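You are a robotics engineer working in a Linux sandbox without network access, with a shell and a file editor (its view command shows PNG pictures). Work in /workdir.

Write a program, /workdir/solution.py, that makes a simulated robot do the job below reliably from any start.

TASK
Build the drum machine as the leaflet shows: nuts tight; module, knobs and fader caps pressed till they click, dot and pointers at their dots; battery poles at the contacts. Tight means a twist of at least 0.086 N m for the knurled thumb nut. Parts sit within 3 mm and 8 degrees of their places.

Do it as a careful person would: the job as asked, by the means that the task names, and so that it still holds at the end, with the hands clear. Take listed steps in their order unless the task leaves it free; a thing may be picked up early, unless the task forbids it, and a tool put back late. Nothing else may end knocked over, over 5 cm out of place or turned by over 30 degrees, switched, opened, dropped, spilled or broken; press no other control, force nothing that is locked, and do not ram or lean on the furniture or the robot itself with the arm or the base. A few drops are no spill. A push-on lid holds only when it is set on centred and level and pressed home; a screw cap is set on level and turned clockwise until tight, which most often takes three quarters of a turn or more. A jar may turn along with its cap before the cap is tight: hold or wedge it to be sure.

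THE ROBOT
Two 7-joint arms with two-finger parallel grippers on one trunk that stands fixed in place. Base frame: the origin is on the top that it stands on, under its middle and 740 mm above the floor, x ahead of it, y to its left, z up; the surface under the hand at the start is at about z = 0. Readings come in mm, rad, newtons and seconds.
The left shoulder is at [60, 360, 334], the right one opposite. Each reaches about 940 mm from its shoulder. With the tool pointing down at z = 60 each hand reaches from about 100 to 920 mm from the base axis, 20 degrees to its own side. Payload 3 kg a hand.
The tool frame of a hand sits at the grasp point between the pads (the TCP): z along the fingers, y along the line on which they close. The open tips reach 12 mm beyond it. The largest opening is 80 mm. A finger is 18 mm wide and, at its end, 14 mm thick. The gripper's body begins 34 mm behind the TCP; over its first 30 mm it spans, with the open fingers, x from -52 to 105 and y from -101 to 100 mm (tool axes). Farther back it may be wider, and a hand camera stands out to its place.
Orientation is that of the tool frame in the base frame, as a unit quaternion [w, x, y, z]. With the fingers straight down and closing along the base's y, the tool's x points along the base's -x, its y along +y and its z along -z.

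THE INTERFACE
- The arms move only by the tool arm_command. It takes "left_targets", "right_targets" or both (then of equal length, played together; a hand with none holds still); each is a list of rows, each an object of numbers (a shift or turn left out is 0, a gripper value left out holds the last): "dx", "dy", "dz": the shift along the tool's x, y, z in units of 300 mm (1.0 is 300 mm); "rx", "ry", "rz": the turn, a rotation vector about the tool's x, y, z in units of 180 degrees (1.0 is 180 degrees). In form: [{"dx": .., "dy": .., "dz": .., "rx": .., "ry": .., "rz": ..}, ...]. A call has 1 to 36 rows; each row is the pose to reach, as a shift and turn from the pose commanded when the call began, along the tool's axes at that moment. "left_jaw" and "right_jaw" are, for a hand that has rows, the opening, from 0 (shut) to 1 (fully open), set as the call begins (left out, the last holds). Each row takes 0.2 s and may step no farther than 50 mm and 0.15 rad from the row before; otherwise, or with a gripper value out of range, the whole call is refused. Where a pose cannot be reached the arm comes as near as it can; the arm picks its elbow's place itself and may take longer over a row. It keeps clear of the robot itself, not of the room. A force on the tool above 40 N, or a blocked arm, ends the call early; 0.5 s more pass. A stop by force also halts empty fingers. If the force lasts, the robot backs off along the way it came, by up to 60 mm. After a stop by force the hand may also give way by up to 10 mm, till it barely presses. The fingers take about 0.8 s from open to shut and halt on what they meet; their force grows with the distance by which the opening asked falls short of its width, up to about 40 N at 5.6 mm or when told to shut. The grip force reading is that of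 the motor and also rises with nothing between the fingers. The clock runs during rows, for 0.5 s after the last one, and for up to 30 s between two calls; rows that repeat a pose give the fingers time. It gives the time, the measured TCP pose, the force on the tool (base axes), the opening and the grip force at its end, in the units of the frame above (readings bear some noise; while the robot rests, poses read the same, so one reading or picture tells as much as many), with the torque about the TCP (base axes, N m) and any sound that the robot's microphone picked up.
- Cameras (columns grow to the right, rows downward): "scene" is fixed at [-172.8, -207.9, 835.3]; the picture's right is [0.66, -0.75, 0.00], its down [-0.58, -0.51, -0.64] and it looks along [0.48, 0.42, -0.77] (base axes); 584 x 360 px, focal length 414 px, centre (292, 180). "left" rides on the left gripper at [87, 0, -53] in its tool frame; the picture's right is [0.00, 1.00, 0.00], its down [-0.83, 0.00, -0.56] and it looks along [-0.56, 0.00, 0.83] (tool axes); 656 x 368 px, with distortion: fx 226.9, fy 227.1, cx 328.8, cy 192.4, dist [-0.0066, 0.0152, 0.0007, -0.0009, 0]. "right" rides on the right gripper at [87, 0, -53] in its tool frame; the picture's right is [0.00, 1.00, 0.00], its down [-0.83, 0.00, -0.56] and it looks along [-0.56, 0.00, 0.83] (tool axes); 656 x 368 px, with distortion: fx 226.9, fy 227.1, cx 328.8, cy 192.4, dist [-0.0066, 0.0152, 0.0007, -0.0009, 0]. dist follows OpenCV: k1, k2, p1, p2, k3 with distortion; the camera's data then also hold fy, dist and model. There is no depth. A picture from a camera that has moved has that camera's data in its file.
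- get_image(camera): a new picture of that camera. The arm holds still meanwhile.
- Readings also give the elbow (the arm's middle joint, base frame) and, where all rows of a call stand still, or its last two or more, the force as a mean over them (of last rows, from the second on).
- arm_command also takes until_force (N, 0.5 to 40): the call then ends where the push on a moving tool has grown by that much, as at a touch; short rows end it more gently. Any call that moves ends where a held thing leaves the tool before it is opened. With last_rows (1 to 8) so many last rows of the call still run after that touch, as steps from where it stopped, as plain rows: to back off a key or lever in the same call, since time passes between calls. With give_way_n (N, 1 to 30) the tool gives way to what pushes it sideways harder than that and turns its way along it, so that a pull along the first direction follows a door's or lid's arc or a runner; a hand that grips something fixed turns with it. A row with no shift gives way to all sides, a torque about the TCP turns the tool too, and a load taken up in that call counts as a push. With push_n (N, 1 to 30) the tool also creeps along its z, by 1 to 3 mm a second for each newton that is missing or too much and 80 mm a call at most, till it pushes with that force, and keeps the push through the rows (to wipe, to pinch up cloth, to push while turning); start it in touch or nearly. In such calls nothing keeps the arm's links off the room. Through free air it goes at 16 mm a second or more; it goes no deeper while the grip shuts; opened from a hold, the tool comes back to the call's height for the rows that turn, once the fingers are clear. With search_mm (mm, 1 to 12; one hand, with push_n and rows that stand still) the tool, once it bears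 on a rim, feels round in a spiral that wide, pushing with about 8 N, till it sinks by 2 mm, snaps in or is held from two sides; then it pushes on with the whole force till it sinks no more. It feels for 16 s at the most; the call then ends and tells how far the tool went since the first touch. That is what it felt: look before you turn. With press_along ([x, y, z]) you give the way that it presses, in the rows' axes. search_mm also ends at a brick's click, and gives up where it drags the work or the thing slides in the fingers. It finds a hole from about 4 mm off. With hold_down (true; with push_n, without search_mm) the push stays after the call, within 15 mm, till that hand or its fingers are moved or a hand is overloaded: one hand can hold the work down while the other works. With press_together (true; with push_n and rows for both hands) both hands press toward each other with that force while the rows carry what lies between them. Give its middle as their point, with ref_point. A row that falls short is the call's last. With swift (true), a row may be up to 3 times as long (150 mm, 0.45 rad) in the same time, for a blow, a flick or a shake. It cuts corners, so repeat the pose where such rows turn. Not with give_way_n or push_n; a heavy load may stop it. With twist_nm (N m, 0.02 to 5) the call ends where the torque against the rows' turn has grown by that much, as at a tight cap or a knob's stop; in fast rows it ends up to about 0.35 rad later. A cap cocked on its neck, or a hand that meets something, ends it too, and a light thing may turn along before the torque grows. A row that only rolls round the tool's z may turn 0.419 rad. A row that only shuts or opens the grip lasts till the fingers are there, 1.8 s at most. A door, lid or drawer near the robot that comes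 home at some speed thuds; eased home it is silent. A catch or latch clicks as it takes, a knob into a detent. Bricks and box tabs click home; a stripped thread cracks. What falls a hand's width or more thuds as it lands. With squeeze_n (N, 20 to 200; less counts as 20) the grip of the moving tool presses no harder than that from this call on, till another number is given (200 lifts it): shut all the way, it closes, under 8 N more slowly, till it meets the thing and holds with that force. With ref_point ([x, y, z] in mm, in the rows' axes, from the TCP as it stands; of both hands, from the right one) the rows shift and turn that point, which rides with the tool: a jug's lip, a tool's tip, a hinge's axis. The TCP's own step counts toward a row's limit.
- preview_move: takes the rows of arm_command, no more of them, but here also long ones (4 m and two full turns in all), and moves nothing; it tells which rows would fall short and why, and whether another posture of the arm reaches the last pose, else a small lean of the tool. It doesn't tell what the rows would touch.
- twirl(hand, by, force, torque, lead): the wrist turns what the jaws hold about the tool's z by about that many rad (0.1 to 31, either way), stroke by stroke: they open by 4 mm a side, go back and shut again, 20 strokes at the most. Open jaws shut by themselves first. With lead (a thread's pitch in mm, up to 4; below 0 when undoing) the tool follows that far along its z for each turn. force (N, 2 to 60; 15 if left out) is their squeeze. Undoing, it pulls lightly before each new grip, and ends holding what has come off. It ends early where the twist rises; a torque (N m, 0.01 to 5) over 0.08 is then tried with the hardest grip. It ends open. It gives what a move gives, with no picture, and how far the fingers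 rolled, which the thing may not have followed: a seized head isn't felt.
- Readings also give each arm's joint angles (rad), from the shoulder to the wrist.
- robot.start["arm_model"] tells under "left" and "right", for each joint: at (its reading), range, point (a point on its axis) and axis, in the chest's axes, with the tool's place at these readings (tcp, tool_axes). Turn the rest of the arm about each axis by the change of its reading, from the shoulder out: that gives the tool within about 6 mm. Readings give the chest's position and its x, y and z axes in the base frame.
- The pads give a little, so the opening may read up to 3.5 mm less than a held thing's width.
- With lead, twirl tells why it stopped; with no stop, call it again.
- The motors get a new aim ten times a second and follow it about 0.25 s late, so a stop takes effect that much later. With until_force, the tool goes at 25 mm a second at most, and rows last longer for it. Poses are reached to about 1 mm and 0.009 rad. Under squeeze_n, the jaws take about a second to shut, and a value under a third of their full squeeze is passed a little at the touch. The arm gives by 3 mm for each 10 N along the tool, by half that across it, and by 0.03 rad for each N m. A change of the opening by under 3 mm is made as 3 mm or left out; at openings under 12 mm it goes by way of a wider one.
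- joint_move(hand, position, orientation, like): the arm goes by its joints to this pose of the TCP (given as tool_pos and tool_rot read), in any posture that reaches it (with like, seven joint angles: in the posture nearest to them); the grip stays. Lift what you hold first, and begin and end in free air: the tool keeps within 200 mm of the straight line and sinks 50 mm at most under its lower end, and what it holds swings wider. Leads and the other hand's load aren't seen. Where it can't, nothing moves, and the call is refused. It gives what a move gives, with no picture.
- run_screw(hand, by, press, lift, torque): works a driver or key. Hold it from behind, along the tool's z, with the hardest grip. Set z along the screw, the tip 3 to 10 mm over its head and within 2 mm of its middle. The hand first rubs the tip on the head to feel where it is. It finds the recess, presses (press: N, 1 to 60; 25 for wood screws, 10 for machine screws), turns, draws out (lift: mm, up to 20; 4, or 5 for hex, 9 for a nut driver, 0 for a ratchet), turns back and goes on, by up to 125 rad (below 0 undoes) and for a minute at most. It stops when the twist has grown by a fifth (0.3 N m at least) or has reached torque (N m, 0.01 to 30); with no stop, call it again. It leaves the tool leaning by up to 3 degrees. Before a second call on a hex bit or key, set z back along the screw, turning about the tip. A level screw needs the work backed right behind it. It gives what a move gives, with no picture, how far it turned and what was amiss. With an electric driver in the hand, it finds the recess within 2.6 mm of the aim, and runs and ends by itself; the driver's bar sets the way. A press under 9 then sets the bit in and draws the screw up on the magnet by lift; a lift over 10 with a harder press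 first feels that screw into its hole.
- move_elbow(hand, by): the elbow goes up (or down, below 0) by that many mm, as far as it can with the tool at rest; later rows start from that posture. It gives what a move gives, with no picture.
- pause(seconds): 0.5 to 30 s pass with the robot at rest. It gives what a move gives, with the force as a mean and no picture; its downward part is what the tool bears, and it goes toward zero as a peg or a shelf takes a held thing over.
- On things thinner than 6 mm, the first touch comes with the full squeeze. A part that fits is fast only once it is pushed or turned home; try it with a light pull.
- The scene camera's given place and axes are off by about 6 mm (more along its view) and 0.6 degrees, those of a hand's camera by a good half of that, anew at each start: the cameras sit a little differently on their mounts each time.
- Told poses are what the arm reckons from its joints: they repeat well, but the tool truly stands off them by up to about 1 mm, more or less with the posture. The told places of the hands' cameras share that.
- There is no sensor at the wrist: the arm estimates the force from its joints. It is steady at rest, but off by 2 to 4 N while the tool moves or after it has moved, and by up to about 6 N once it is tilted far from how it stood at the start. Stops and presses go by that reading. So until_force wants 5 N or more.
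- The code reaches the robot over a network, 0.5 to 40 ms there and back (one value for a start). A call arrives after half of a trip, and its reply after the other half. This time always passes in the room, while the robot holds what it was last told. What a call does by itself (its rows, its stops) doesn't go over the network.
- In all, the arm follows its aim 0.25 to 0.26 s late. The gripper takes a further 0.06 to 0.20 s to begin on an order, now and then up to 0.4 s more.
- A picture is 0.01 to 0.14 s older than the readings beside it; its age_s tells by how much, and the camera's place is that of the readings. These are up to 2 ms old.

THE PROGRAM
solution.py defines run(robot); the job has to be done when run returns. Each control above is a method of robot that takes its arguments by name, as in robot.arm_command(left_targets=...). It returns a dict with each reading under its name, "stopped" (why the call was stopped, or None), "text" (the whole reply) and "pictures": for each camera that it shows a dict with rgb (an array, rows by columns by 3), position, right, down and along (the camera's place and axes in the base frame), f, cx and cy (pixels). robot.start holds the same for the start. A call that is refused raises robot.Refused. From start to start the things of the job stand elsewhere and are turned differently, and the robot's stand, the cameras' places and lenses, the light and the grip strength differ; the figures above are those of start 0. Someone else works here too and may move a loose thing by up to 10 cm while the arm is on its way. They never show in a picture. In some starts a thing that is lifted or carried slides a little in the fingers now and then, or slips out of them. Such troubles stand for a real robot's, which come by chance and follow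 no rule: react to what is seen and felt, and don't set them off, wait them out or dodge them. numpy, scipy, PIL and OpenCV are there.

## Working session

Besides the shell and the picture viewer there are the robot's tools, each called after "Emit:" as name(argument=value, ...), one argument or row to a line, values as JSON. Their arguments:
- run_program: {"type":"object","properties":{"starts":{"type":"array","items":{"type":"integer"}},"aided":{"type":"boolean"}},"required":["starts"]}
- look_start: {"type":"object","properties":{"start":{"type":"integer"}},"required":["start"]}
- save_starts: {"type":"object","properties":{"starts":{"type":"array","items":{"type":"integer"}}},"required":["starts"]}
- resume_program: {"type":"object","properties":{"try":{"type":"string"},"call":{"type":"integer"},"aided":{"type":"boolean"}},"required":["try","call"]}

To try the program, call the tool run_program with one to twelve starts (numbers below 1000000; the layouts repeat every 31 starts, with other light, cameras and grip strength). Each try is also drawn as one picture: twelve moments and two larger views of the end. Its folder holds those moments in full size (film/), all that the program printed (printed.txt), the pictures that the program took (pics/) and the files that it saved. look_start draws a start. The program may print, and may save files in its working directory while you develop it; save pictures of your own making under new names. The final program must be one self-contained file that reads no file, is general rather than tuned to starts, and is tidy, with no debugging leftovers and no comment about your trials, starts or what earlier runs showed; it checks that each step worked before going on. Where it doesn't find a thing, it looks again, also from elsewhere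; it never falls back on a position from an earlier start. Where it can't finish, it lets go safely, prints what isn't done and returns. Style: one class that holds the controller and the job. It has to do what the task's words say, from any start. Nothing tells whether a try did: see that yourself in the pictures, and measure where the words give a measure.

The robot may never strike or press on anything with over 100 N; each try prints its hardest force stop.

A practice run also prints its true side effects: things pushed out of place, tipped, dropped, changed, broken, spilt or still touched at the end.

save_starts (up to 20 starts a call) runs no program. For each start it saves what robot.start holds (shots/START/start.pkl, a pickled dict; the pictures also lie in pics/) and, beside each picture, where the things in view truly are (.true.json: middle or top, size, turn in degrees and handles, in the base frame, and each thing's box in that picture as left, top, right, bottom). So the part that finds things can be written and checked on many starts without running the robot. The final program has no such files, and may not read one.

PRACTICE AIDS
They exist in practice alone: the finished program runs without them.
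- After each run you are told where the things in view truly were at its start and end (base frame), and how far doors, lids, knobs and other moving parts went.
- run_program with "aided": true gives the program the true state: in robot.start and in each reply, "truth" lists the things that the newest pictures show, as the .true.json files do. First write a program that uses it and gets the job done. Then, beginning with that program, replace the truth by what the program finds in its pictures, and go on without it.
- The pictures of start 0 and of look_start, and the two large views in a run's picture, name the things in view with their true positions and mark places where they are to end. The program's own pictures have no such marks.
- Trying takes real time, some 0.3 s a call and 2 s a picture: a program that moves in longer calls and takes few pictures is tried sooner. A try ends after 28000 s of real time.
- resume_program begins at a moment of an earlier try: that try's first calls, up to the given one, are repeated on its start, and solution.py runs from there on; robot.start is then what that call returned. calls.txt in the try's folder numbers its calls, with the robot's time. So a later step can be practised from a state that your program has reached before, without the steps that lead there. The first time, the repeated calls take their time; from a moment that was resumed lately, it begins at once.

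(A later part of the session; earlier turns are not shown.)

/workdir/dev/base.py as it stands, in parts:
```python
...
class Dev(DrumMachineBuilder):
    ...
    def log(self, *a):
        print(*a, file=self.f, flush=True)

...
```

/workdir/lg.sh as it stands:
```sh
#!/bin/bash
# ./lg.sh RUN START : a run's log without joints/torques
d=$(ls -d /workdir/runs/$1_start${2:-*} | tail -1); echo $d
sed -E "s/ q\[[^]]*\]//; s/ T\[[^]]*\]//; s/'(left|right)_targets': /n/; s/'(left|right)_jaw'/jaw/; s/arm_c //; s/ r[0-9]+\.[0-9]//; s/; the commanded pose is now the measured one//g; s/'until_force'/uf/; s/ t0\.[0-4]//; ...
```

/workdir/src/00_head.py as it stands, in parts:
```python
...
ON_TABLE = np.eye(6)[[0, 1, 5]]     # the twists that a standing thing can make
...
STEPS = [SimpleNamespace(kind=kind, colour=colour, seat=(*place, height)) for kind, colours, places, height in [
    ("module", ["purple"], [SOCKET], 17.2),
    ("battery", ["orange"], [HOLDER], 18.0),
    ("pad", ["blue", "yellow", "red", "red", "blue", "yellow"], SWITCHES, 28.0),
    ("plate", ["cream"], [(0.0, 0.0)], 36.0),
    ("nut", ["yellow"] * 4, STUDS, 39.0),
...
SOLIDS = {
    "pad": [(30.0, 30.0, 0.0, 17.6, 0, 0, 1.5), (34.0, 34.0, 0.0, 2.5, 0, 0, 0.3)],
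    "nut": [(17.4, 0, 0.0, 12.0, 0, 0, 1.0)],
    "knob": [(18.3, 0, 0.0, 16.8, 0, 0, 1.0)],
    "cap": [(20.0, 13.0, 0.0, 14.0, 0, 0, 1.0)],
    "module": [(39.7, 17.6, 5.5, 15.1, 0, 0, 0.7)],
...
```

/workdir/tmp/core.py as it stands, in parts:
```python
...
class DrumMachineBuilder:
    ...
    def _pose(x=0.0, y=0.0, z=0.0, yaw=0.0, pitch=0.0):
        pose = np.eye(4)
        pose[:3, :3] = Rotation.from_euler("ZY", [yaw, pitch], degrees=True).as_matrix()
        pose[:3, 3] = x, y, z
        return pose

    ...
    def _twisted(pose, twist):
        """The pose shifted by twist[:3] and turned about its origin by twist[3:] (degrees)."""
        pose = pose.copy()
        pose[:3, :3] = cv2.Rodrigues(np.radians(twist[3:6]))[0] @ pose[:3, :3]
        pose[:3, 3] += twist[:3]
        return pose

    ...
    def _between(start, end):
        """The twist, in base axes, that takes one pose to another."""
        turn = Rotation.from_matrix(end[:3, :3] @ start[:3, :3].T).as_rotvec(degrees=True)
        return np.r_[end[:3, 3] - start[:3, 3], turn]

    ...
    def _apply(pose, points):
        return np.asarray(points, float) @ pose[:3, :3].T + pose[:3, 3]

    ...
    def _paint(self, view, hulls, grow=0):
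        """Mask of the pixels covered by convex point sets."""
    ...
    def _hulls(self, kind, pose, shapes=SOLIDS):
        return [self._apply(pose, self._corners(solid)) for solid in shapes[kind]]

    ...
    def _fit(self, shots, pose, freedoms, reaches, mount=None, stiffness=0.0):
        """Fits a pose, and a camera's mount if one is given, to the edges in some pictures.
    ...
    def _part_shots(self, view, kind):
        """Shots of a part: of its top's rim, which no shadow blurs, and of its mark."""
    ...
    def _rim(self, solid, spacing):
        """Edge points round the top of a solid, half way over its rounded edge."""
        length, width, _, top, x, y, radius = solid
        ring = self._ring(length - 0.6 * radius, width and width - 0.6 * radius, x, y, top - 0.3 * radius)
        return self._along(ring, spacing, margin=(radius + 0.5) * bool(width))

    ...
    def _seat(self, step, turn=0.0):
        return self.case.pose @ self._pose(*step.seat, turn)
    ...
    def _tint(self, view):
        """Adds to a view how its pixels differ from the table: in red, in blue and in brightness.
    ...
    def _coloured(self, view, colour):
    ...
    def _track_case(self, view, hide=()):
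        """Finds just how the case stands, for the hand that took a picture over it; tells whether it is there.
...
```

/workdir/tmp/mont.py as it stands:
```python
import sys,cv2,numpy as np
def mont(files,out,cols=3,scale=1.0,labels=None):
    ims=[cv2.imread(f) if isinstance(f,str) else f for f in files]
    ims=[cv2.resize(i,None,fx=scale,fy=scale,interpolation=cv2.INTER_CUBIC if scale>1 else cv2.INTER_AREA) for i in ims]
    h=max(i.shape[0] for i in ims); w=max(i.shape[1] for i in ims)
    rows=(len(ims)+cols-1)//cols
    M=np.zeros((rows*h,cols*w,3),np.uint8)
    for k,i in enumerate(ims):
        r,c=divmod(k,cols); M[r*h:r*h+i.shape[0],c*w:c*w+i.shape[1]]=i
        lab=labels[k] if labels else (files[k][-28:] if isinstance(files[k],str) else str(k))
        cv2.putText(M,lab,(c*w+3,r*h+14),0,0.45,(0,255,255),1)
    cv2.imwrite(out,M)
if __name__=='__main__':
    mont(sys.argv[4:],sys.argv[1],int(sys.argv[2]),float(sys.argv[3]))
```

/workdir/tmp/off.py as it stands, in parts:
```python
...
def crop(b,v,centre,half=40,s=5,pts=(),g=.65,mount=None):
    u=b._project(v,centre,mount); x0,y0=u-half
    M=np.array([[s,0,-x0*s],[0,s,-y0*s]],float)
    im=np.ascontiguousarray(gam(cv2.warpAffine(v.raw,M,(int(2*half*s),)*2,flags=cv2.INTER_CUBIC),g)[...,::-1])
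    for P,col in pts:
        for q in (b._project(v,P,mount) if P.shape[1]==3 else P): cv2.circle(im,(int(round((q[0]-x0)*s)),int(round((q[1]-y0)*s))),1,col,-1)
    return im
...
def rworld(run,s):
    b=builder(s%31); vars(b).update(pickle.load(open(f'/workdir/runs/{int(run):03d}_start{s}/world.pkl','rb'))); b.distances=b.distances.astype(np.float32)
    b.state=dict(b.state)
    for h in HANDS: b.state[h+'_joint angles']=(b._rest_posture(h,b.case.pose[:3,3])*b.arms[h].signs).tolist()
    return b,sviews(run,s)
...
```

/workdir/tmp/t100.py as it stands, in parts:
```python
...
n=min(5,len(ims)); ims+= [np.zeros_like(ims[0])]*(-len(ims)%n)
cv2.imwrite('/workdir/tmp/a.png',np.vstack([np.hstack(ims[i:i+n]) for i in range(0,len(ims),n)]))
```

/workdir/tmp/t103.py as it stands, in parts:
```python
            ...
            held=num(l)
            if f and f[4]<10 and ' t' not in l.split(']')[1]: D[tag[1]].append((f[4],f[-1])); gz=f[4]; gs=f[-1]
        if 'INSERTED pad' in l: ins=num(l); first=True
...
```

```bash
cd /workdir && grep -m2 -B1 HELD runs/047_start190/log.txt; sed -i "s/if f and f\[4\]<10 and ' t' not in l.split(']')\[1\]:/gz,gs=f[4],f[-1]\n            if f and f[4]<10 and num(l.split(']')[1])[-1]<3:/; s/D\[tag\[1\]\].append((f\[4\],f\[-1\])); gz=f\[4\]; gs=f\[-1\]/D[tag[1]].append((f[4],f[-1]))/" tmp/t103.py; python3 tmp/t103.py
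```

```text
    fit 1 2 [463.21 438.56   1.07] y119.9 t0.0 d [ 0.05 -0.13  0.24  0.    0.    0.  ] 23 0.96
  HELD [ 0.77  0.27 18.33] y0.0 t0.1
--
    fit 2 2 [487.81 -31.21  -0.18] y79.0 t0.0 d [-0.65 -0.91  1.54  0.    0.    0.  ] 61 0.59
  HELD [ 1.27 -0.15 18.28] y-60.2 t0.2
module 25 z [-0.51 -0.19  0.24  0.65  1.07] share [0.62 0.94 1.  ]
battery 32 z [-1.14 -0.43  0.15  0.79  2.41] share [0.51 0.59 0.78]
pad 135 z [-2.69  0.04  0.75  1.21  2.58] share [0.4  0.53 0.57]
plate 33 z [-0.19 -0.09  0.16  0.56  9.82] share [0.91 0.98 1.  ]
nut 89 z [-2.23 -0.11  0.23  0.66  1.17] share [0. 1. 1.]
knob 63 z [-0.27 -0.06  0.26  0.66  1.02] share [0.65 0.75 1.  ]
cap 33 z [-0.5  -0.16  0.33  0.8   0.99] share [0.22 0.65 0.93]
124
041_start117 [ 1.01  0.53 -0.8   1.36  1.04  1.19  3.15  2.18  0.    0.    0.38]
041_start117 [0.26 0.53 3.5  0.26 0.05 0.08 0.22 3.02 0.   0.   0.29]
042_start124 [ 0.51  0.53 -1.    0.14 -0.1  -0.   -0.03  2.08 -0.   -0.   -0.53]
042_start134 [ 0.26  0.57 -0.7   0.02 -0.22  0.    0.16  2.76 -0.   -0.   -0.9 ]
042_start136 [ 0.47  0.93 -0.7  -0.15 -0.43 -0.    0.1   2.61 -0.   -0.   -0.53]
046_start165 [ 0.75  0.63 -0.7  -0.24  0.11  0.   -0.17  2.15 -0.   -0.   -0.98]
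046_start171 [ 1.14  0.53 -0.1   0.24  0.07  0.01 -0.07  2.63  0.    0.    0.22]
046_start188 [ 0.43  0.53 -0.6   0.24 -0.44 -0.01 -0.32  2.35 -0.   -0.   -0.61]
047_start190 [ 0.82  0.59 -0.3  -0.38 -0.49 -0.62 -0.08  2.22 -0.    0.   -1.26]
047_start190 [ 2.12  0.87  0.4  -0.08 -0.1  -0.01  0.09  5.68 -0.   -0.   -0.02]
047_start192 [ 1.43  0.53 -0.8  -0.04 -0.28 -0.25 -0.02  3.03 -0.    0.    0.42]
047_start195 [ 1.08  1.   -0.7  -0.36  0.24  0.15  0.09  2.4   0.    0.    1.42]
047_start206 [ 1.27  0.6  -0.7   0.39 -0.27  0.   -0.01  5.54  0.   -0.   -0.91]
047_start210 [ 0.64  0.67 -0.9   0.01 -0.15 -0.17 -0.44  2.73 -0.    0.    0.74]
047_start210 [ 0.5   0.57  2.4  -0.05  0.7   0.65  1.73  2.78 -0.    0.01 -9.43]
ok ones: gz [-0.02  0.77  1.    1.28 30.95]
```

```bash
cd /workdir && sed -n 36,170p src/40_vision.py; cat src/45_case.py
```

```text
    def _backproject(self, view, pixel, height):
        """The point at a height that a pixel shows."""
        (fx, fy), (cx, cy) = view.focal, view.middle
        lens = np.array([[fx, 0, cx], [0, fy, cy], [0, 0, 1]])
        x, y = cv2.undistortPoints(np.array([[pixel]], float), lens, view.dist)[0, 0]
        centre, axes = self._eye(view)
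        ray = axes @ [x, y, 1.0]
        return centre + ray * (height - centre[2]) / min(ray[2], -1e-3)

    def _paint(self, view, hulls, grow=0):
        """Mask of the pixels covered by convex point sets."""
        mask = np.zeros(view.rgb.shape[:2], np.uint8)
        for points in hulls:
            pixels = cv2.convexHull(np.round(self._project(view, points) * 8).astype(np.int32))
            cv2.fillConvexPoly(mask, pixels, 1, shift=3)
        if grow:
            mask = cv2.dilate(mask, np.ones((2 * grow + 1,) * 2, np.uint8))
        return mask > 0

    def _hulls(self, kind, pose, shapes=SOLIDS):
        return [self._apply(pose, self._corners(solid)) for solid in shapes[kind]]

    def _finger_mask(self, view):
        """Pixels hidden by the camera's own fingers."""
        if view.tool is None:
            return np.zeros(view.rgb.shape[:2], bool)
        pieces = [[(9, 0, 12), (9, 14, 12), (9, 0, -5), (9, 14, -5)],
                  [(9, 8, -5), (9, 15, -5), (11, 10, -22), (11, 27, -22), (11, 10, -45), (11, 27, -45)]]
        return self._paint(view, [
            self._apply(view.tool, [(face * x, side * (y + view.width / 2), z)
                                    for x, y, z in piece for face in (1, -1)])
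            for piece in pieces for side in (1, -1)], grow=3)

    @staticmethod
    def _sample(image, pixels):
        pixels = np.asarray(pixels, np.float32)
        return cv2.remap(image, pixels[..., 0], pixels[..., 1], cv2.INTER_LINEAR,
                         borderMode=cv2.BORDER_REPLICATE)

    @staticmethod
    def _lookup(mask, pixels, outside):
        """A mask's values at pixels, and a given value at or beyond the picture's border."""
        column, row = np.moveaxis(np.round(pixels).astype(int), -1, 0)
        within = (column > 2) & (column < mask.shape[1] - 3) & (row > 2) & (row < mask.shape[0] - 3)
        return np.where(within, mask[row * within, column * within], outside)

    def _across(self, view, poses, edges, mount=None):
        """The pixels of a model's edge points in one or many poses, and the ways along and out of the edges."""
        pixels, ahead = (self._project(view, points @ np.swapaxes(poses[..., :3, :3], -1, -2) + poses[..., None, :3, 3], mount)
                         for points in (edges[:, :3], edges[:, :3] + 0.2 * edges[:, 3:]))
        way = (ahead - pixels) / (np.linalg.norm(ahead - pixels, axis=-1, keepdims=True) + 1e-9)
        return pixels, way, way[..., ::-1] * [-1, 1]

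    def _hunt(self, shots, pose, ways, turns=(0,)):
        """The pose, shifted by some multiples of given ways and turned, that puts its edges on the strongest steps."""
        shifts = np.array([np.sum(parts, 0) for parts in product(*(np.outer(counts, way) for way, counts in ways))])
        best = -np.inf, pose
        for turn in turns:
            poses = np.tile(pose @ self._pose(yaw=turn), (len(shifts), 1, 1))
            poses[:, :3, 3] += shifts
            scores = np.zeros(len(poses))
            for view, image, edges, hidden in shots:
                pixels, _, out = self._across(view, poses, edges(pose))
                inner, outer = (self._sample(image, pixels + side * out) ** (1 / GAMMA) for side in (-1, 1))
                step = np.linalg.norm(inner - outer, axis=2) if image.ndim == 3 else np.maximum(inner - outer, 0)
                scores += np.where(self._lookup(hidden, pixels, True), 0.15, np.sqrt(np.minimum(step, 0.25))).sum(1)
            best = max(best, (scores.max(), poses[scores.argmax()]), key=lambda pair: pair[0])
        return best[1]

    def _edge_hits(self, view, image, pose, edges, reach, hidden, mount):
        """Searches across each model edge for the step in the picture that belongs to it.

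        In an image of one channel the inner side has to be the brighter one; in a colour image
        the step is sought between the colours on its two sides.
        """
        pixels, way, out = self._across(view, pose, edges, mount)
        offsets = np.arange(-reach - 1.5, reach + 1.51, 0.25)
        across = pixels[:, None] + offsets[:, None] * out[:, None]
        profile = sum(self._sample(image, across + step * way[:, None]) for step in (-1, 0, 1)) / 3
        level = profile.reshape(len(profile), -1).mean(1) + 0.004
        profile = (profile.T * 255 / GAMMA * level ** (1 / GAMMA - 1)).T
        if profile.ndim == 3:
            contrast = profile[:, :4].mean(1) - profile[:, -4:].mean(1)
            contrast /= np.linalg.norm(contrast, axis=1, keepdims=True) + 1e-6
            profile = np.einsum("nkc,nc->nk", profile, contrast)
        fall = profile[:, :-8] - profile[:, 8:]
        best = fall.argmax(1)
        peak = np.clip(best, 2, fall.shape[1] - 3)
        before, top, after = (fall[np.arange(len(peak)), peak + step] for step in (-2, 0, 2))
        offset = offsets[4 + peak] + 0.25 * (before - after) / np.minimum(before - 2 * top + after, -1e-3)
        visible = ~self._lookup(hidden, pixels, True)
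        return SimpleNamespace(edges=edges, pixels=pixels + offset[:, None] * out, out=out, visible=visible,
                               good=visible & (best == peak) & (top > 7))

    def _fit(self, shots, pose, freedoms, reaches, mount=None, stiffness=0.0):
        """Fits a pose, and a camera's mount if one is given, to the edges in some pictures.

        A shot is (view, image, function giving the model's edges for a pose, hidden pixels), and
        the freedoms are twists. Returns the pose, the mount and the share of edges that match.
        """
        freedoms = np.array(freedoms, float).reshape(-1, 6)
        count = len(freedoms)
        values = np.zeros(count + (0 if mount is None else 6))
        prior = np.r_[np.full(count, stiffness), [0.1] * 3, [1.0] * 3][:len(values)] + 1e-3

        def unpack(values):
            return (self._twisted(pose, values[:count] @ freedoms),
                    None if mount is None else mount + values[count:])

        def misses(values):
            placed, seat = unpack(values)
            return np.concatenate([
                ((self._project(shot[0], self._apply(placed, hit.edges[hit.good, :3]), seat)
                  - hit.pixels[hit.good]) * hit.out[hit.good]).sum(1) for shot, hit in zip(shots, hits)])

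        for reach in reaches:
            placed, seat = unpack(values)
            hits = [self._edge_hits(view, image, placed, edges(placed), reach, hidden, seat)
                    for view, image, edges, hidden in shots]
            for _ in range(3):
                miss = misses(values)
                slope = np.stack([(misses(values + step) - miss) / 0.01 for step in 0.01 * np.eye(len(values))], 1)
                weight = 1 / (1 + (miss / max(0.5, reach / 4)) ** 2)
                values = values - np.linalg.solve((slope.T * weight) @ slope + np.diag(prior),
                                                  (slope.T * weight) @ miss + prior * values)
        matched = int((np.abs(misses(values)) < 1.0).sum())
        placed, seat = unpack(values)
        return SimpleNamespace(pose=placed, mount=seat, matched=matched,
                               share=matched / max(1, sum(hit.visible.sum() for hit in hits)))


    # ------------------------------------------------------------------ models to fit

    def _part_shots(self, view, kind):
        """Shots of a part: of its top's rim, which no shadow blurs, and of its mark."""
        hidden = self._finger_mask(view)
        if kind == "plate":
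            return [(view, view.light.min(2), lambda pose: self._plate_edges(view, pose), hidden)]
        rim = self._rim(SOLIDS[kind][0], 1.5)
        shots = [(view, view.light, lambda pose: rim, hidden)]
        if kind in MARKS:
            mark = MARKS[kind]
            edges = self._along(self._ring(*mark.shape)[::mark.sign], 0.7, margin=0.3 * bool(mark.shape[1]))
            crisp = {"knob": edges[:, 1] < 7.5, "battery": edges[:, 0] > -9}
            edges = edges[crisp[kind]] if kind in crisp else edges
            shots.append((view, view.light[..., mark.channel].copy(), lambda pose: edges, hidden))
        return shots

    def _rim(self, solid, spacing):
        """Edge points round the top of a solid, half way over its rounded edge."""
        length, width, _, top, x, y, radius = solid
        ring = self._ring(length - 0.6 * radius, width and width - 0.6 * radius, x, y, top - 0.3 * radius)
        return self._along(ring, spacing, margin=(radius + 0.5) * bool(width))

    def _plate_edges(self, view, pose):
        """The plate's printed dots, and those edges of its face that hide their own walls."""
        top = SOLIDS["plate"][0][3]
        openings = [self._ring(32.2, 32.2, x, y, top) for x, y in SWITCHES]
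        openings += [self._ring(5.3, 60.3, x, 0.0, top) for x, _ in STEMS]
        rows = np.vstack([self._along(self._ring(*SOLIDS["plate"][0][:2], z=top), 4.0, margin=2.0)]
                         + [self._along(ring[::-1], 2.5, margin=1.0) for ring in openings]
                         + [self._along(self._ring(8.4, 0, x, y, top)[::-1], 2.0) for x, y in SHAFTS])
        toward = self._apply(np.linalg.inv(pose), self._eye(view)[0]) - rows[:, :3]
        rows = rows[toward[:, 0] * rows[:, 4] < toward[:, 1] * rows[:, 3]]
        return np.vstack([rows] + [self._along(self._ring(4.1, 0, x, 82.75, top)[::-2], 2.0) for x, _ in SHAFTS])

    def _board_edges(self):
        """Outlines of the bright things on the case's board."""
        rings = [self._ring(15.7, 15.7, x, y, 30.3) for x, y in SWITCHES]
        rings += [self._ring(9.4, 71.4, x, 0.0, 32.7) for x, _ in STEMS]
        rings.append(self._ring(37.6, 17.7, *SOCKET, 21.6))
        straight = [self._along(ring, 3.0, margin=2.0) for ring in rings]
        round_ = [self._along(self._ring(15.1, 0, x, y, 30.3), 3.0) for x, y in SHAFTS]
        return np.vstack(straight + round_)

    def _case_shots(self, view, hide=()):
        """Shots of the case's face as it is by now, the board or the plate, and of its cheeks."""
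        steps = self.done + [self.placed] * bool(self.placed)
        fitted = [hull for step in steps if step.kind != "plate" for hull in self._hulls(step.kind, self._seat(step))]
        hidden = self._finger_mask(view) | self._paint(view, [*hide, *fitted], grow=2)
        rims = np.vstack([self._rim(solid, 5.0) for solid in SOLIDS["case"]])
        cheeks = view, view.light, lambda pose: rims, hidden
        for step in steps:
            if step.kind == "plate":
                return [(view, view.light.min(2), lambda pose: self._plate_edges(
                    view, pose @ self._pose(*step.seat)) + [*step.seat, 0, 0, 0], hidden), cheeks]
        board = self._board_edges()
        return [(view, view.light[..., 0].copy(), lambda pose: board, hidden), cheeks]

    def _seat(self, step, turn=0.0):
        return self.case.pose @ self._pose(*step.seat, turn)
```

```bash
cd /workdir/tmp && grep -h 'pic .* \(verify\|regrip\) pad' ../runs/047_start2{06,10}/log.txt | awk '{printf "%s ", $3 $5}'; echo; cat > t104.py <<'E'
from off import *
ims=[]
for a in sys.argv[2:]:
    s,i=map(int,a.split(':')); b,V=rworld(int(sys.argv[1]),s); v=V[i]
    b.case.pose=v.case; b.mount[v.camera]=v.mount; b._find_case=lambda h:None; b._track_case(v)
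    st=min((t for t in STEPS if t.kind=='pad'),key=lambda t:np.linalg.norm(b._seat(t)[:2,3]-v.tool[:2,3]))
    rim=b._apply(b._seat(st),b._rim(SOLIDS['pad'][0],1.5)[:,:3])
    im=crop(b,v,b._seat(st)[:3,3]+[0,0,15],half=50,s=3,g=.7,pts=[(rim,(255,255,255))])[:300,:300]; cv2.putText(im,f'{s}:{i}',(3,14),0,.45,(255,255,255)); ims.append(im)
n=min(5,len(ims)); ims+= [np.zeros_like(ims[0])]*(-len(ims)%n)
cv2.imwrite('/workdir/tmp/a.png',np.vstack([np.hstack(ims[i:i+n]) for i in range(0,len(ims),n)]))
E
python3 t104.py 47 190:57 190:58 190:59 190:63 206:52 206:53 206:54 210:41 210:42 210:43
```

```text
31verify 35verify 40verify 44verify 48verify 52verify 53verify 54verify 55regrip 58verify 59verify 37verify 41verify 42verify 43verify 44regrip 61verify 65verify 69verify 73verify 80verify 
```

View /workdir/tmp/a.png

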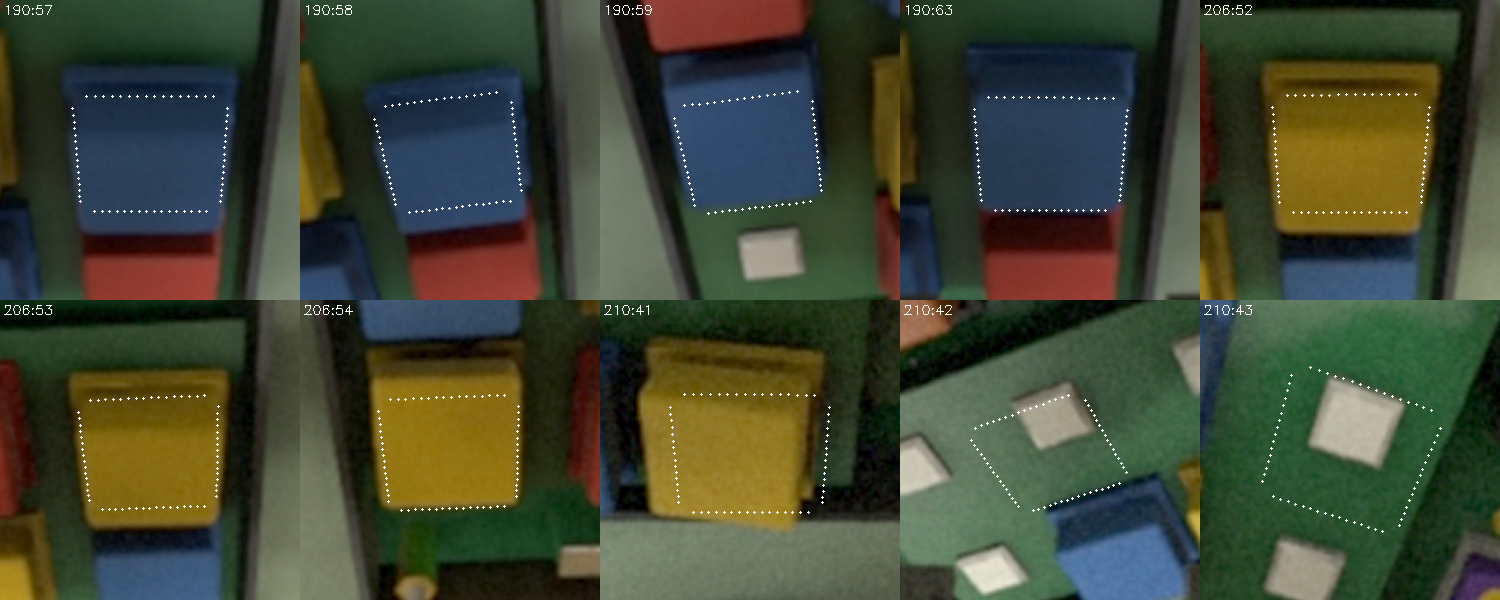

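```bash
cd /workdir/tmp && cat > t105.py <<'E'
from off import *
import glob
bad={(190,57),(190,58),(190,59),(190,60),(206,52),(206,53),(206,54),(206,55),(210,41),(210,44)}
good=[]
for d in sorted(glob.glob('/workdir/runs/04[1267]_start*')):
    run,s=d.split('/')[-1].split('_start'); s=int(s)
    b,V=rworld(run,s)
    for k in V.meta:
        if k.tag not in('verify pad','regrip pad') or not k.placed: continue
        v=V[k.index]; b.case.pose=v.case; b.mount[v.camera]=v.mount; b._find_case=lambda h:None; b._track_case(v)
        st=min((t for t in STEPS if t.kind=='pad'),key=lambda t:np.linalg.norm(b._seat(t)[:2,3]-v.tool[:2,3]))
        if np.linalg.norm(b._seat(st)[:2,3]-v.tool[:2,3])>10: continue
        shots=b._part_shots(v,'pad')
        f=b._fit(shots,b._seat(st),ON_TABLE,(2.5,1.5),stiffness=1.0)
        # spill of the colour just beyond the seated outline
        m=b._coloured(b._tint(v),st.colour)
        hull=b._paint(v,b._hulls('pad',b._seat(st)),grow=2); ring=b._paint(v,b._hulls('pad',b._seat(st)),grow=5)&~hull
        others=b._paint(v,[h for t in STEPS if t.kind=='pad' and t is not st and t.colour==st.colour for h in b._hulls('pad',b._seat(t))],grow=2)
        spill=(m&ring&~others).sum()/ring.sum()
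        r=(f.share,spill,*np.abs(b._between(b._seat(st),f.pose)[[0,1,5]]))
        if (s,k.index) in bad: print('BAD',s,k.index,np.array(r))
        else:
            good.append(r)
            if f.share<.66 or spill>.04: print('good?',s,k.index,np.array(r))
g=np.array(good); print(len(g),np.percentile(g,[0,5,50,95,100],axis=0))
E
python3 t105.py
```

```text
good? 117 38 [0.   0.16 0.68 0.26 0.  ]
good? 117 39 [0.36 0.33 0.97 1.75 0.16]
good? 117 87 [1.   0.05 0.18 0.62 0.03]
good? 190 38 [0.45 0.23 0.68 0.94 0.07]
BAD 190 57 [0.42 0.13 0.55 0.14 0.41]
BAD 190 58 [0.39 0.14 0.58 0.08 0.05]
BAD 190 59 [0.64 0.01 1.51 0.62 0.25]
BAD 190 60 [0.52 0.17 0.48 0.41 0.31]
BAD 206 52 [0.56 0.2  0.77 0.39 0.5 ]
BAD 206 53 [0.53 0.18 0.45 0.28 0.27]
BAD 206 54 [0.5  0.02 0.8  0.07 0.15]
BAD 206 55 [0.48 0.2  0.93 0.24 0.13]
BAD 210 41 [0.14 0.31 1.14 0.52 0.26]
BAD 210 44 [0.16 0.27 1.15 0.51 0.16]
121 [[0.   0.   0.   0.   0.  ]
 [0.72 0.   0.01 0.01 0.01]
 [0.95 0.   0.18 0.18 0.14]
 [1.   0.01 0.72 0.63 0.49]
 [1.   0.33 1.77 1.75 0.67]]
```

```bash
cd /workdir && ./lg.sh 047 190 | grep -A7 'pic 38 ' | cut -c1-130; ./lg.sh 047 190 | grep -B12 'pic 38 ' | grep -v 'fit 2\|joint' | cut -c1-130;  ./lg.sh 041 117 | grep -A6 'pic 38 ' | grep 'TRUTH\|ONSEAT'; cd tmp; python3 - <<'E'
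from off import *
b,V=rworld(47,190)
for i in (38,71,75,80,100,110,115,116,117):
    if i<len(V): print(i,V.meta[i].tag,[(t['name'][:6],t['centre'],t['tilt']) for t in (V.meta[i].truth or []) if 'pad' in t['name'] and t['tilt']>0])
E
```

```text
 #147 pic 38 left verify pad
 fit 2 3 [271.24 88.37 0. ] y-171.8 d [0.1 -0.18 0. 0. 0. 0.01] 195 0.87
 fit 1 6 [271.13 88.45 0.27] y-171.8 d [-0.11 0.08 0.27 -0.03 -0.04 -0.01] 168 0.86
 fit 1 3 [268.89 103.8 27.21] y-173.7 d [0.07 -0.5 -1.03 -0. 0. 2.05] 32 0.5
 ONSEAT pad [0.36 -2.48 -1.04 0. -0. -1.95]
 TRUTH drum machine case [270.0, 89.0, 26.0] -172.0 0 [0.0, 52.0]
 TRUTH yellow drum pad [264.0, 104.0, 40.0] -171.0 8 [28.0, 52.0]
STEP 4 pad red t247 real 305 call 147
 #141 l {n1} -> [267.9 105.3 101.5] y8.1 F[0.6, -0.9, 2.4] w27.6 g45.3 t241 
 #142 pic 37 left seat pad
 fit 1 2 [269.04 106.62 77.29] y8.1 d [0. -0.01 0.18 0. 0. 0. ] 28 0.93
 HOLD pad [-0.07 0.49 0. 0. -0. 0. ] True
 fit 1 6 [271.14 88.55 0.4 ] y-171.8 d [-0.12 0.1 0.4 -0. -0.05 -0.03] 160 0.89
 #143 l {uf: 12, n3} -> [267.3 105.2 66.7] y8.1 F[0.2, -0.5, 3.6] w27.6 g45.1 t244 
 #144 l {uf: 9, n4} -> [267.1 105.6 59.4] y8.1 F[-1.1, -0.9, 2.6] w27.6 g45.1 t245 
 INSERTED pad foot-rest -0.9 off [-0.28 0.5 4.61 0.15 -0.07 -0.17]
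 #145 l {n1, jaw: 32.6} -> [267.1 105.6 59.4] y8.1 F[-0.8, -1.1, 3.0] w32.4 g0.0 t246 
 #146 l {n3} -> [267.1 105. 96.6] y8.1 F[-0.1, -2.2, 0.6] w32.4 g0.1 t247 
 #147 pic 38 left verify pad
 ONSEAT pad [1.19 3.15 2.18 0. 0. 0.38]
 TRUTH drum machine case [295.0, 320.0, 26.0] -111.0 0 [0.0, 52.0]
 TRUTH red drum pad [255.0, 384.0, 40.0] -110.0 9 [28.0, 53.0]
38 verify pad [('yellow', [264.0, 104.0, 40.0], 8)]
71 verify pad [('yellow', [264.0, 105.0, 40.0], 9)]
75 seat plate [('yellow', [264.0, 105.0, 40.0], 9)]
80 seat plate [('yellow', [264.0, 106.0, 40.0], 9)]
100 seat plate [('yellow', [264.0, 106.0, 40.0], 9)]
110 seat plate [('yellow', [264.0, 106.0, 40.0], 9)]
115 seat plate [('yellow', [264.0, 106.0, 40.0], 9)]
116 setdown [('yellow', [264.0, 106.0, 40.0], 9)]
117 recover [('yellow', [264.0, 106.0, 40.0], 9)]
```

```bash
cd /workdir && cat > tmp/t106.py <<'E'
import re,glob,numpy as np
np.set_printoptions(precision=1,suppress=True,linewidth=200)
num=lambda s:[float(x) for x in re.findall(r'-?\d+\.?\d*(?:e-?\d+)?',s)]
R=[]
for d in sorted(glob.glob('runs/04[1267]_start*')):
    L=open(d+'/log.txt').read().split('\n'); hov=None; rel=None; tag=None
    for i,l in enumerate(L):
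        m=re.search(r'pic \d+ \w+ (\w+) (\w+)',l)
        if m: tag=m.groups()
        if tag==('hover','pad') and l.strip().startswith('fit 1 3'): hov=num(l.split('fit')[1])[2:6]
        if 'REGRIP' in l: hov=None
        if tag==('hover','pad') and "'squeeze_n': 200" in l: g=num(l.split('->')[1])[:4]
        if 'INSERTED pad' in l and hov and '->' in L[i+1] and 'jaw' in L[i+1]: rel=num(L[i+1].split('->')[1])[:4]
        if 'ONSEAT pad' in l and rel and 'None' not in l:
            seat=np.array(num(L[i-1].split('fit')[1])[2:4])-num(l)[:2]
            tr=[x for x in L[i:i+22] if 'TRUTH' in x and 'pad' in x]
            tilt=num(tr[0].split(']')[1])[1] if tr else -1
            a=np.radians(g[3]); ox=(np.array(hov[:2])-g[:2])@[np.cos(a),np.sin(a)]
            a=np.radians(rel[3]); e=np.array(rel[:2])-seat
            R.append((d[14:],e@[np.cos(a),np.sin(a)]+ox,e@[-np.sin(a),np.cos(a)],rel[2]-g[2],tilt)); rel=None
A=np.array([r[1:] for r in R]); print(len(A),'rms',A[:,:2].std(0),A[:,:2].mean(0))
for r in sorted(R,key=lambda r:-max(abs(r[1]),abs(r[2])))[:22]: print(r[0],np.array(r[1:]))
print('tilted',[ (r[0],np.array(r[1:])) for r in R if r[4]>0])
E
python3 tmp/t106.py
```

```text
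122 rms [0.5 0.7] [0.4 0. ]
117 [-1.8 -3.2 31.5  9. ]
190 [-1.8 -0.5 35.7  8. ]
206 [ 1.5 -0.3 31.6  9. ]
121 [ 0.4 -1.5 29.   0. ]
121 [ 0.8  1.4 31.8  0. ]
190 [ 0.5  1.3 32.6  0. ]
136 [-0.4  1.3 29.8  0. ]
165 [ 0.5 -1.3 30.9  0. ]
192 [ 1.3  0.1 31.3  0. ]
117 [ 0.4 -1.2 31.8  0. ]
195 [ 0.4  1.2 31.8  0. ]
192 [ 1.2  0.6 31.2  0. ]
188 [ 0.3  1.2 31.3  0. ]
190 [ 1.2 -0.  30.5  9. ]
210 [ 0.3 -1.1 36.2  9. ]
195 [ 1.1 -0.9 31.4  0. ]
155 [ 1.1  0.7 29.8  0. ]
124 [ 1.   0.2 32.   0. ]
195 [ 1.  -0.4 32.6  0. ]
210 [ 0.4  1.  32.4  0. ]
195 [ 1.   0.2 31.6  0. ]
208 [ 0.6 -1.  31.8  0. ]
tilted [('117', array([-1.8, -3.2, 31.5,  9. ])), ('190', array([-1.8, -0.5, 35.7,  8. ])), ('190', array([ 1.2, -0. , 30.5,  9. ])), ('206', array([ 1.5, -0.3, 31.6,  9. ])), ('210', array([ 0.3, -1.1, 36.2,  9. ]))]
```

```bash
cd /workdir && ./lg.sh 047 210 | awk '/pic 44 /{f=1} f{print} /^STEP 4 /{exit}' | grep -v 'fit 2 3\|joint\| {n1} ' | sed -E 's/@.*//' | cut -c1-150 | head -60
```

```text
 #191 pic 44 right regrip pad
 fit 1 6 [295.52 321.88 0.02] y-110.8 d [-0.06 -0. 0.02 0.03 0.02 0.18] 107 0.86
 fit 1 3 [221.61 307.54 30.41] y-120.6 d [0.47 1.25 -0.62 0. -0. 2.22] 30 0.47
 ONSEAT pad [1.18 3.12 2.37 -0. 0. -9.78]
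 #192 r {uf: 12, n4, jaw: 35.0} -> [221.5 308.6 58.3] y149.4 F[0.4, -1.7, 7.4] w35.5 g0.0 t304 
 #193 r {'squeeze_n': 200, n1, jaw: 0.0} -> [219.6 307.6 62.1] y149.5 F[-4.1, -9.7, 17.2] w10.1 g35.9 t304 
 #194 pic 45 right grasp pad
 fit 1 2 [222.7 304.99 33.54] y-120.6 d [0.54 -0.63 1.09 0. 0. 0. ] 10 0.37
 HELD [-0.1 -1.77 31.68] y-89.9
 REFUSED arm_command {n3} the pad slipped out of the fingers
TROUBLE attempt the pad slipped out of the fingers 
SLIP pad from [221.07 306.63] at [221.6 308.2 88.1]
 #195 r {n3} -> [221.5 308.3 118. ] y149.4 F[1.0, 2.3, -0.4] w0.0 g25.6 t307 
 #196 r {n3} -> [290.6 237.4 118.6] y149.4 t0.5 F[0.7, 1.5, 0.9] w0.0 g25.0 t308 
SEARCH ('pad', 'yellow') [('right', np.float64(290.6), np.float64(237.4), 300.0)]
 #199 pic 46 right search
 #203 pic 47 right examine pad
 #205 r {n5} -> [293.8 313.8 114.8] y89.0 F[1.4, 1.5, -1.5] w0.0 g25.7 t319 
 #208 pic 48 right examine pad
 #211 pic 49 right examine pad
EXAMINED True pad [225.6 314.12 40.36] up [-0.03 0.16 0.99] astray True cpu 1.3
 TRUTH blue drum pad [236.0, 345.0, 37.0] 66.0 0 [28.0, 46.0]
 TRUTH yellow drum pad [225.0, 313.0, 40.0] 151.0 9 [28.0, 52.0]
 TRUTH red drum pad [111.0, -58.0, 9.0] 54.0 0 [0.0, 18.0]
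 TRUTH blue drum pad [84.0, 167.0, 9.0] -123.0 0 [0.0, 18.0]
 TRUTH yellow drum pad [226.0, 43.0, 9.0] -116.0 0 [0.0, 18.0]
 TRUTH blue drum pad [236.0, 345.0, 37.0] 66.0 0 [28.0, 46.0]
 TRUTH yellow drum pad [225.0, 313.0, 40.0] 151.0 9 [28.0, 52.0]
 TRUTH red drum pad [285.0, 121.0, 9.0] 34.0 0 [0.0, 18.0]
STEP 3 pad yellow t327 real 359 call 211
 #214 pic 50 right examine pad
 #217 pic 51 right examine pad
 #220 pic 52 right examine pad
EXAMINED True pad [225.69 313.91 40.41] up [-0.03 0.16 0.99] astray True cpu 1.2
 TRUTH blue drum pad [236.0, 345.0, 37.0] 66.0 0 [28.0, 46.0]
 TRUTH yellow drum pad [225.0, 313.0, 40.0] 151.0 9 [28.0, 52.0]
 #223 r {n5} -> [286.2 311.7 105.2] y-29.4 t23.3 F[1.3, 1.0, -1.8] w0.0 g25.6 t349 
 #227 pic 53 right examine pad
 STRAYPICK right [227.8 306.97 52.97] y-73.1 t30.0 30.0 30 54.1 10.0
 #228 r {uf: 12, n4, jaw: 54.1} -> [227.6 307.5 52.6] y-73.0 t29.9 F[2.5, 1.2, -0.8] w53.8 g0.0 t355 
 #229 r {'squeeze_n': 200, n1, jaw: 0.0} -> [227.4 307.4 52.6] y-72.9 t30.0 F[2.1, 0.7, -1.7] w39.3 g35.9 t356 
 HELD [-4.95 6.8 19.9 ] y135.1 t38.1
 #230 r {n2} -> [235. 284.6 99.2] y-73.0 t30.2 F[2.9, 0.1, -1.9] w39.3 g35.0 t358 
RELAY right pad
 #234 pic 54 right setdown
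 #235 r {uf: 12, n2} -> [435.7 200.2 43.9] y-0.2 t29.8 F[0.8, 1.3, 1.4] w39.3 g35.2 t367 
 #236 r {uf: 8, n11} -> [425.8 201.1 24. ] y-0.2 t29.8 F[2.3, 3.7, 2.9] w39.3 g35.6 t370 
 #237 r {n1, jaw: 47.3} -> [425.2 200.7 22.9] y-0.3 t30.3 F[2.3, 0.8, 1.2] w47.2 g0.0 t371 
 #238 r {n5} -> [461.9 200.8 97.2] y-0.3 t30.1 F[0.0, 0.3, -1.8] w47.2 g0.1 t372 
 #241 pic 55 right examine pad
 #244 pic 56 right examine pad
 #247 pic 57 right examine pad
 fit 1 3 [420.13 200.73 0. ] y44.9 d [-0.42 0.07 0. 0. 0. 0.94] 64 1.0
 fit 1 3 [420.51 200.85 0. ] y45.1 d [-0.04 0.19 0. 0. 0. 1.21] 64 1.0
 fit 1 3 [420.53 200.73 0. ] y44.7 d [-0.02 0.08 0. 0. 0. 0.72] 64 1.0
EXAMINED True pad [420.13 200.73 8.8 ] up [0. 0. 1.] astray False cpu 1.9
 TRUTH yellow drum pad [419.0, 199.0, 9.0] -135.0 0 [0.0, 18.0]
 HOVER right [420.13 200.73 0. ] y44.9 grip [0. 0. 23.] y90.0 t0.0 w 42 cost 0.1
 #250 pic 58 right hover pad
 fit 1 3 [420.78 200.72 0. ] y46.2 d [0.65 -0.01 0. 0. 0. 2.35] 52 0.81
```

```bash
cd /workdir/tmp && cat > t105.py <<'E'
from off import *
import glob
bad={(190,57),(190,58),(190,59),(190,60),(206,52),(206,53),(206,54),(206,55),(210,41),(210,44),(190,38),(117,38),(117,39)}
G=[];B=[]
for d in sorted(glob.glob('/workdir/runs/04[1267]_start*')):
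    run,s=d.split('/')[-1].split('_start'); s=int(s)
    b,V=rworld(run,s)
    for k in V.meta:
        if k.tag not in('verify pad','regrip pad') or not k.placed: continue
        v=V[k.index]; b.case.pose=v.case; b.mount[v.camera]=v.mount; b._find_case=lambda h:None; b._track_case(v)
        st=min((t for t in STEPS if t.kind=='pad'),key=lambda t:np.linalg.norm(b._seat(t)[:2,3]-v.tool[:2,3]))
        if np.linalg.norm(b._seat(st)[:2,3]-v.tool[:2,3])>10: continue
        shots=b._part_shots(v,'pad'); S=b._seat(st)
        f=b._fit(shots,S,ON_TABLE,(1.5,1.5),stiffness=10.0)
        g=b._fit(shots,S,ON_TABLE,(2.5,1.5),stiffness=1.0)
        r=[f.share,g.share]
        for sg in (1,-1):
            r.append(max(b._fit(shots,S@b._pose(yaw=y)@b._pose(2.6,0,3)@b._twisted(np.eye(4),np.r_[0,0,0,0,sg*9.,0]),ON_TABLE,(3,2,1.5),stiffness=1.).share for y in range(0,360,90)))
        (B if (s,k.index) in bad else G).append(r)
G=np.array(G);B=np.array(B); print(B); print(len(G),np.percentile(G,[0,2,5,50,95,100],axis=0))
for c in (2,3): print(c,'good',np.sort(G[:,1]-G[:,c])[:5],'bad',np.sort(B[:,1]-B[:,c])[-4:])
E
python3 t105.py
```

```text
[[0.   0.   0.55 0.27]
 [0.   0.36 0.61 0.34]
 [0.36 0.45 0.94 0.53]
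 [0.31 0.42 0.81 0.64]
 [0.41 0.39 0.95 0.64]
 [0.36 0.64 0.98 0.75]
 [0.33 0.52 0.77 0.62]
 [0.52 0.56 0.84 0.69]
 [0.56 0.53 0.98 0.66]
 [0.5  0.5  1.   0.66]
 [0.47 0.48 0.89 0.69]
 [0.06 0.14 0.88 0.41]
 [0.03 0.16 0.94 0.45]]
118 [[0.59 0.67 0.48 0.56]
 [0.61 0.71 0.53 0.62]
 [0.69 0.75 0.55 0.65]
 [0.92 0.95 0.7  0.73]
 [1.   1.   0.78 0.8 ]
 [1.   1.   0.92 0.88]]
2 good [-0.05 -0.03 -0.03 -0.02  0.02] bad [-0.34 -0.28 -0.25 -0.25]
3 good [-0.06 -0.03 -0.02  0.    0.02] bad [-0.11 -0.11 -0.08  0.02]
```

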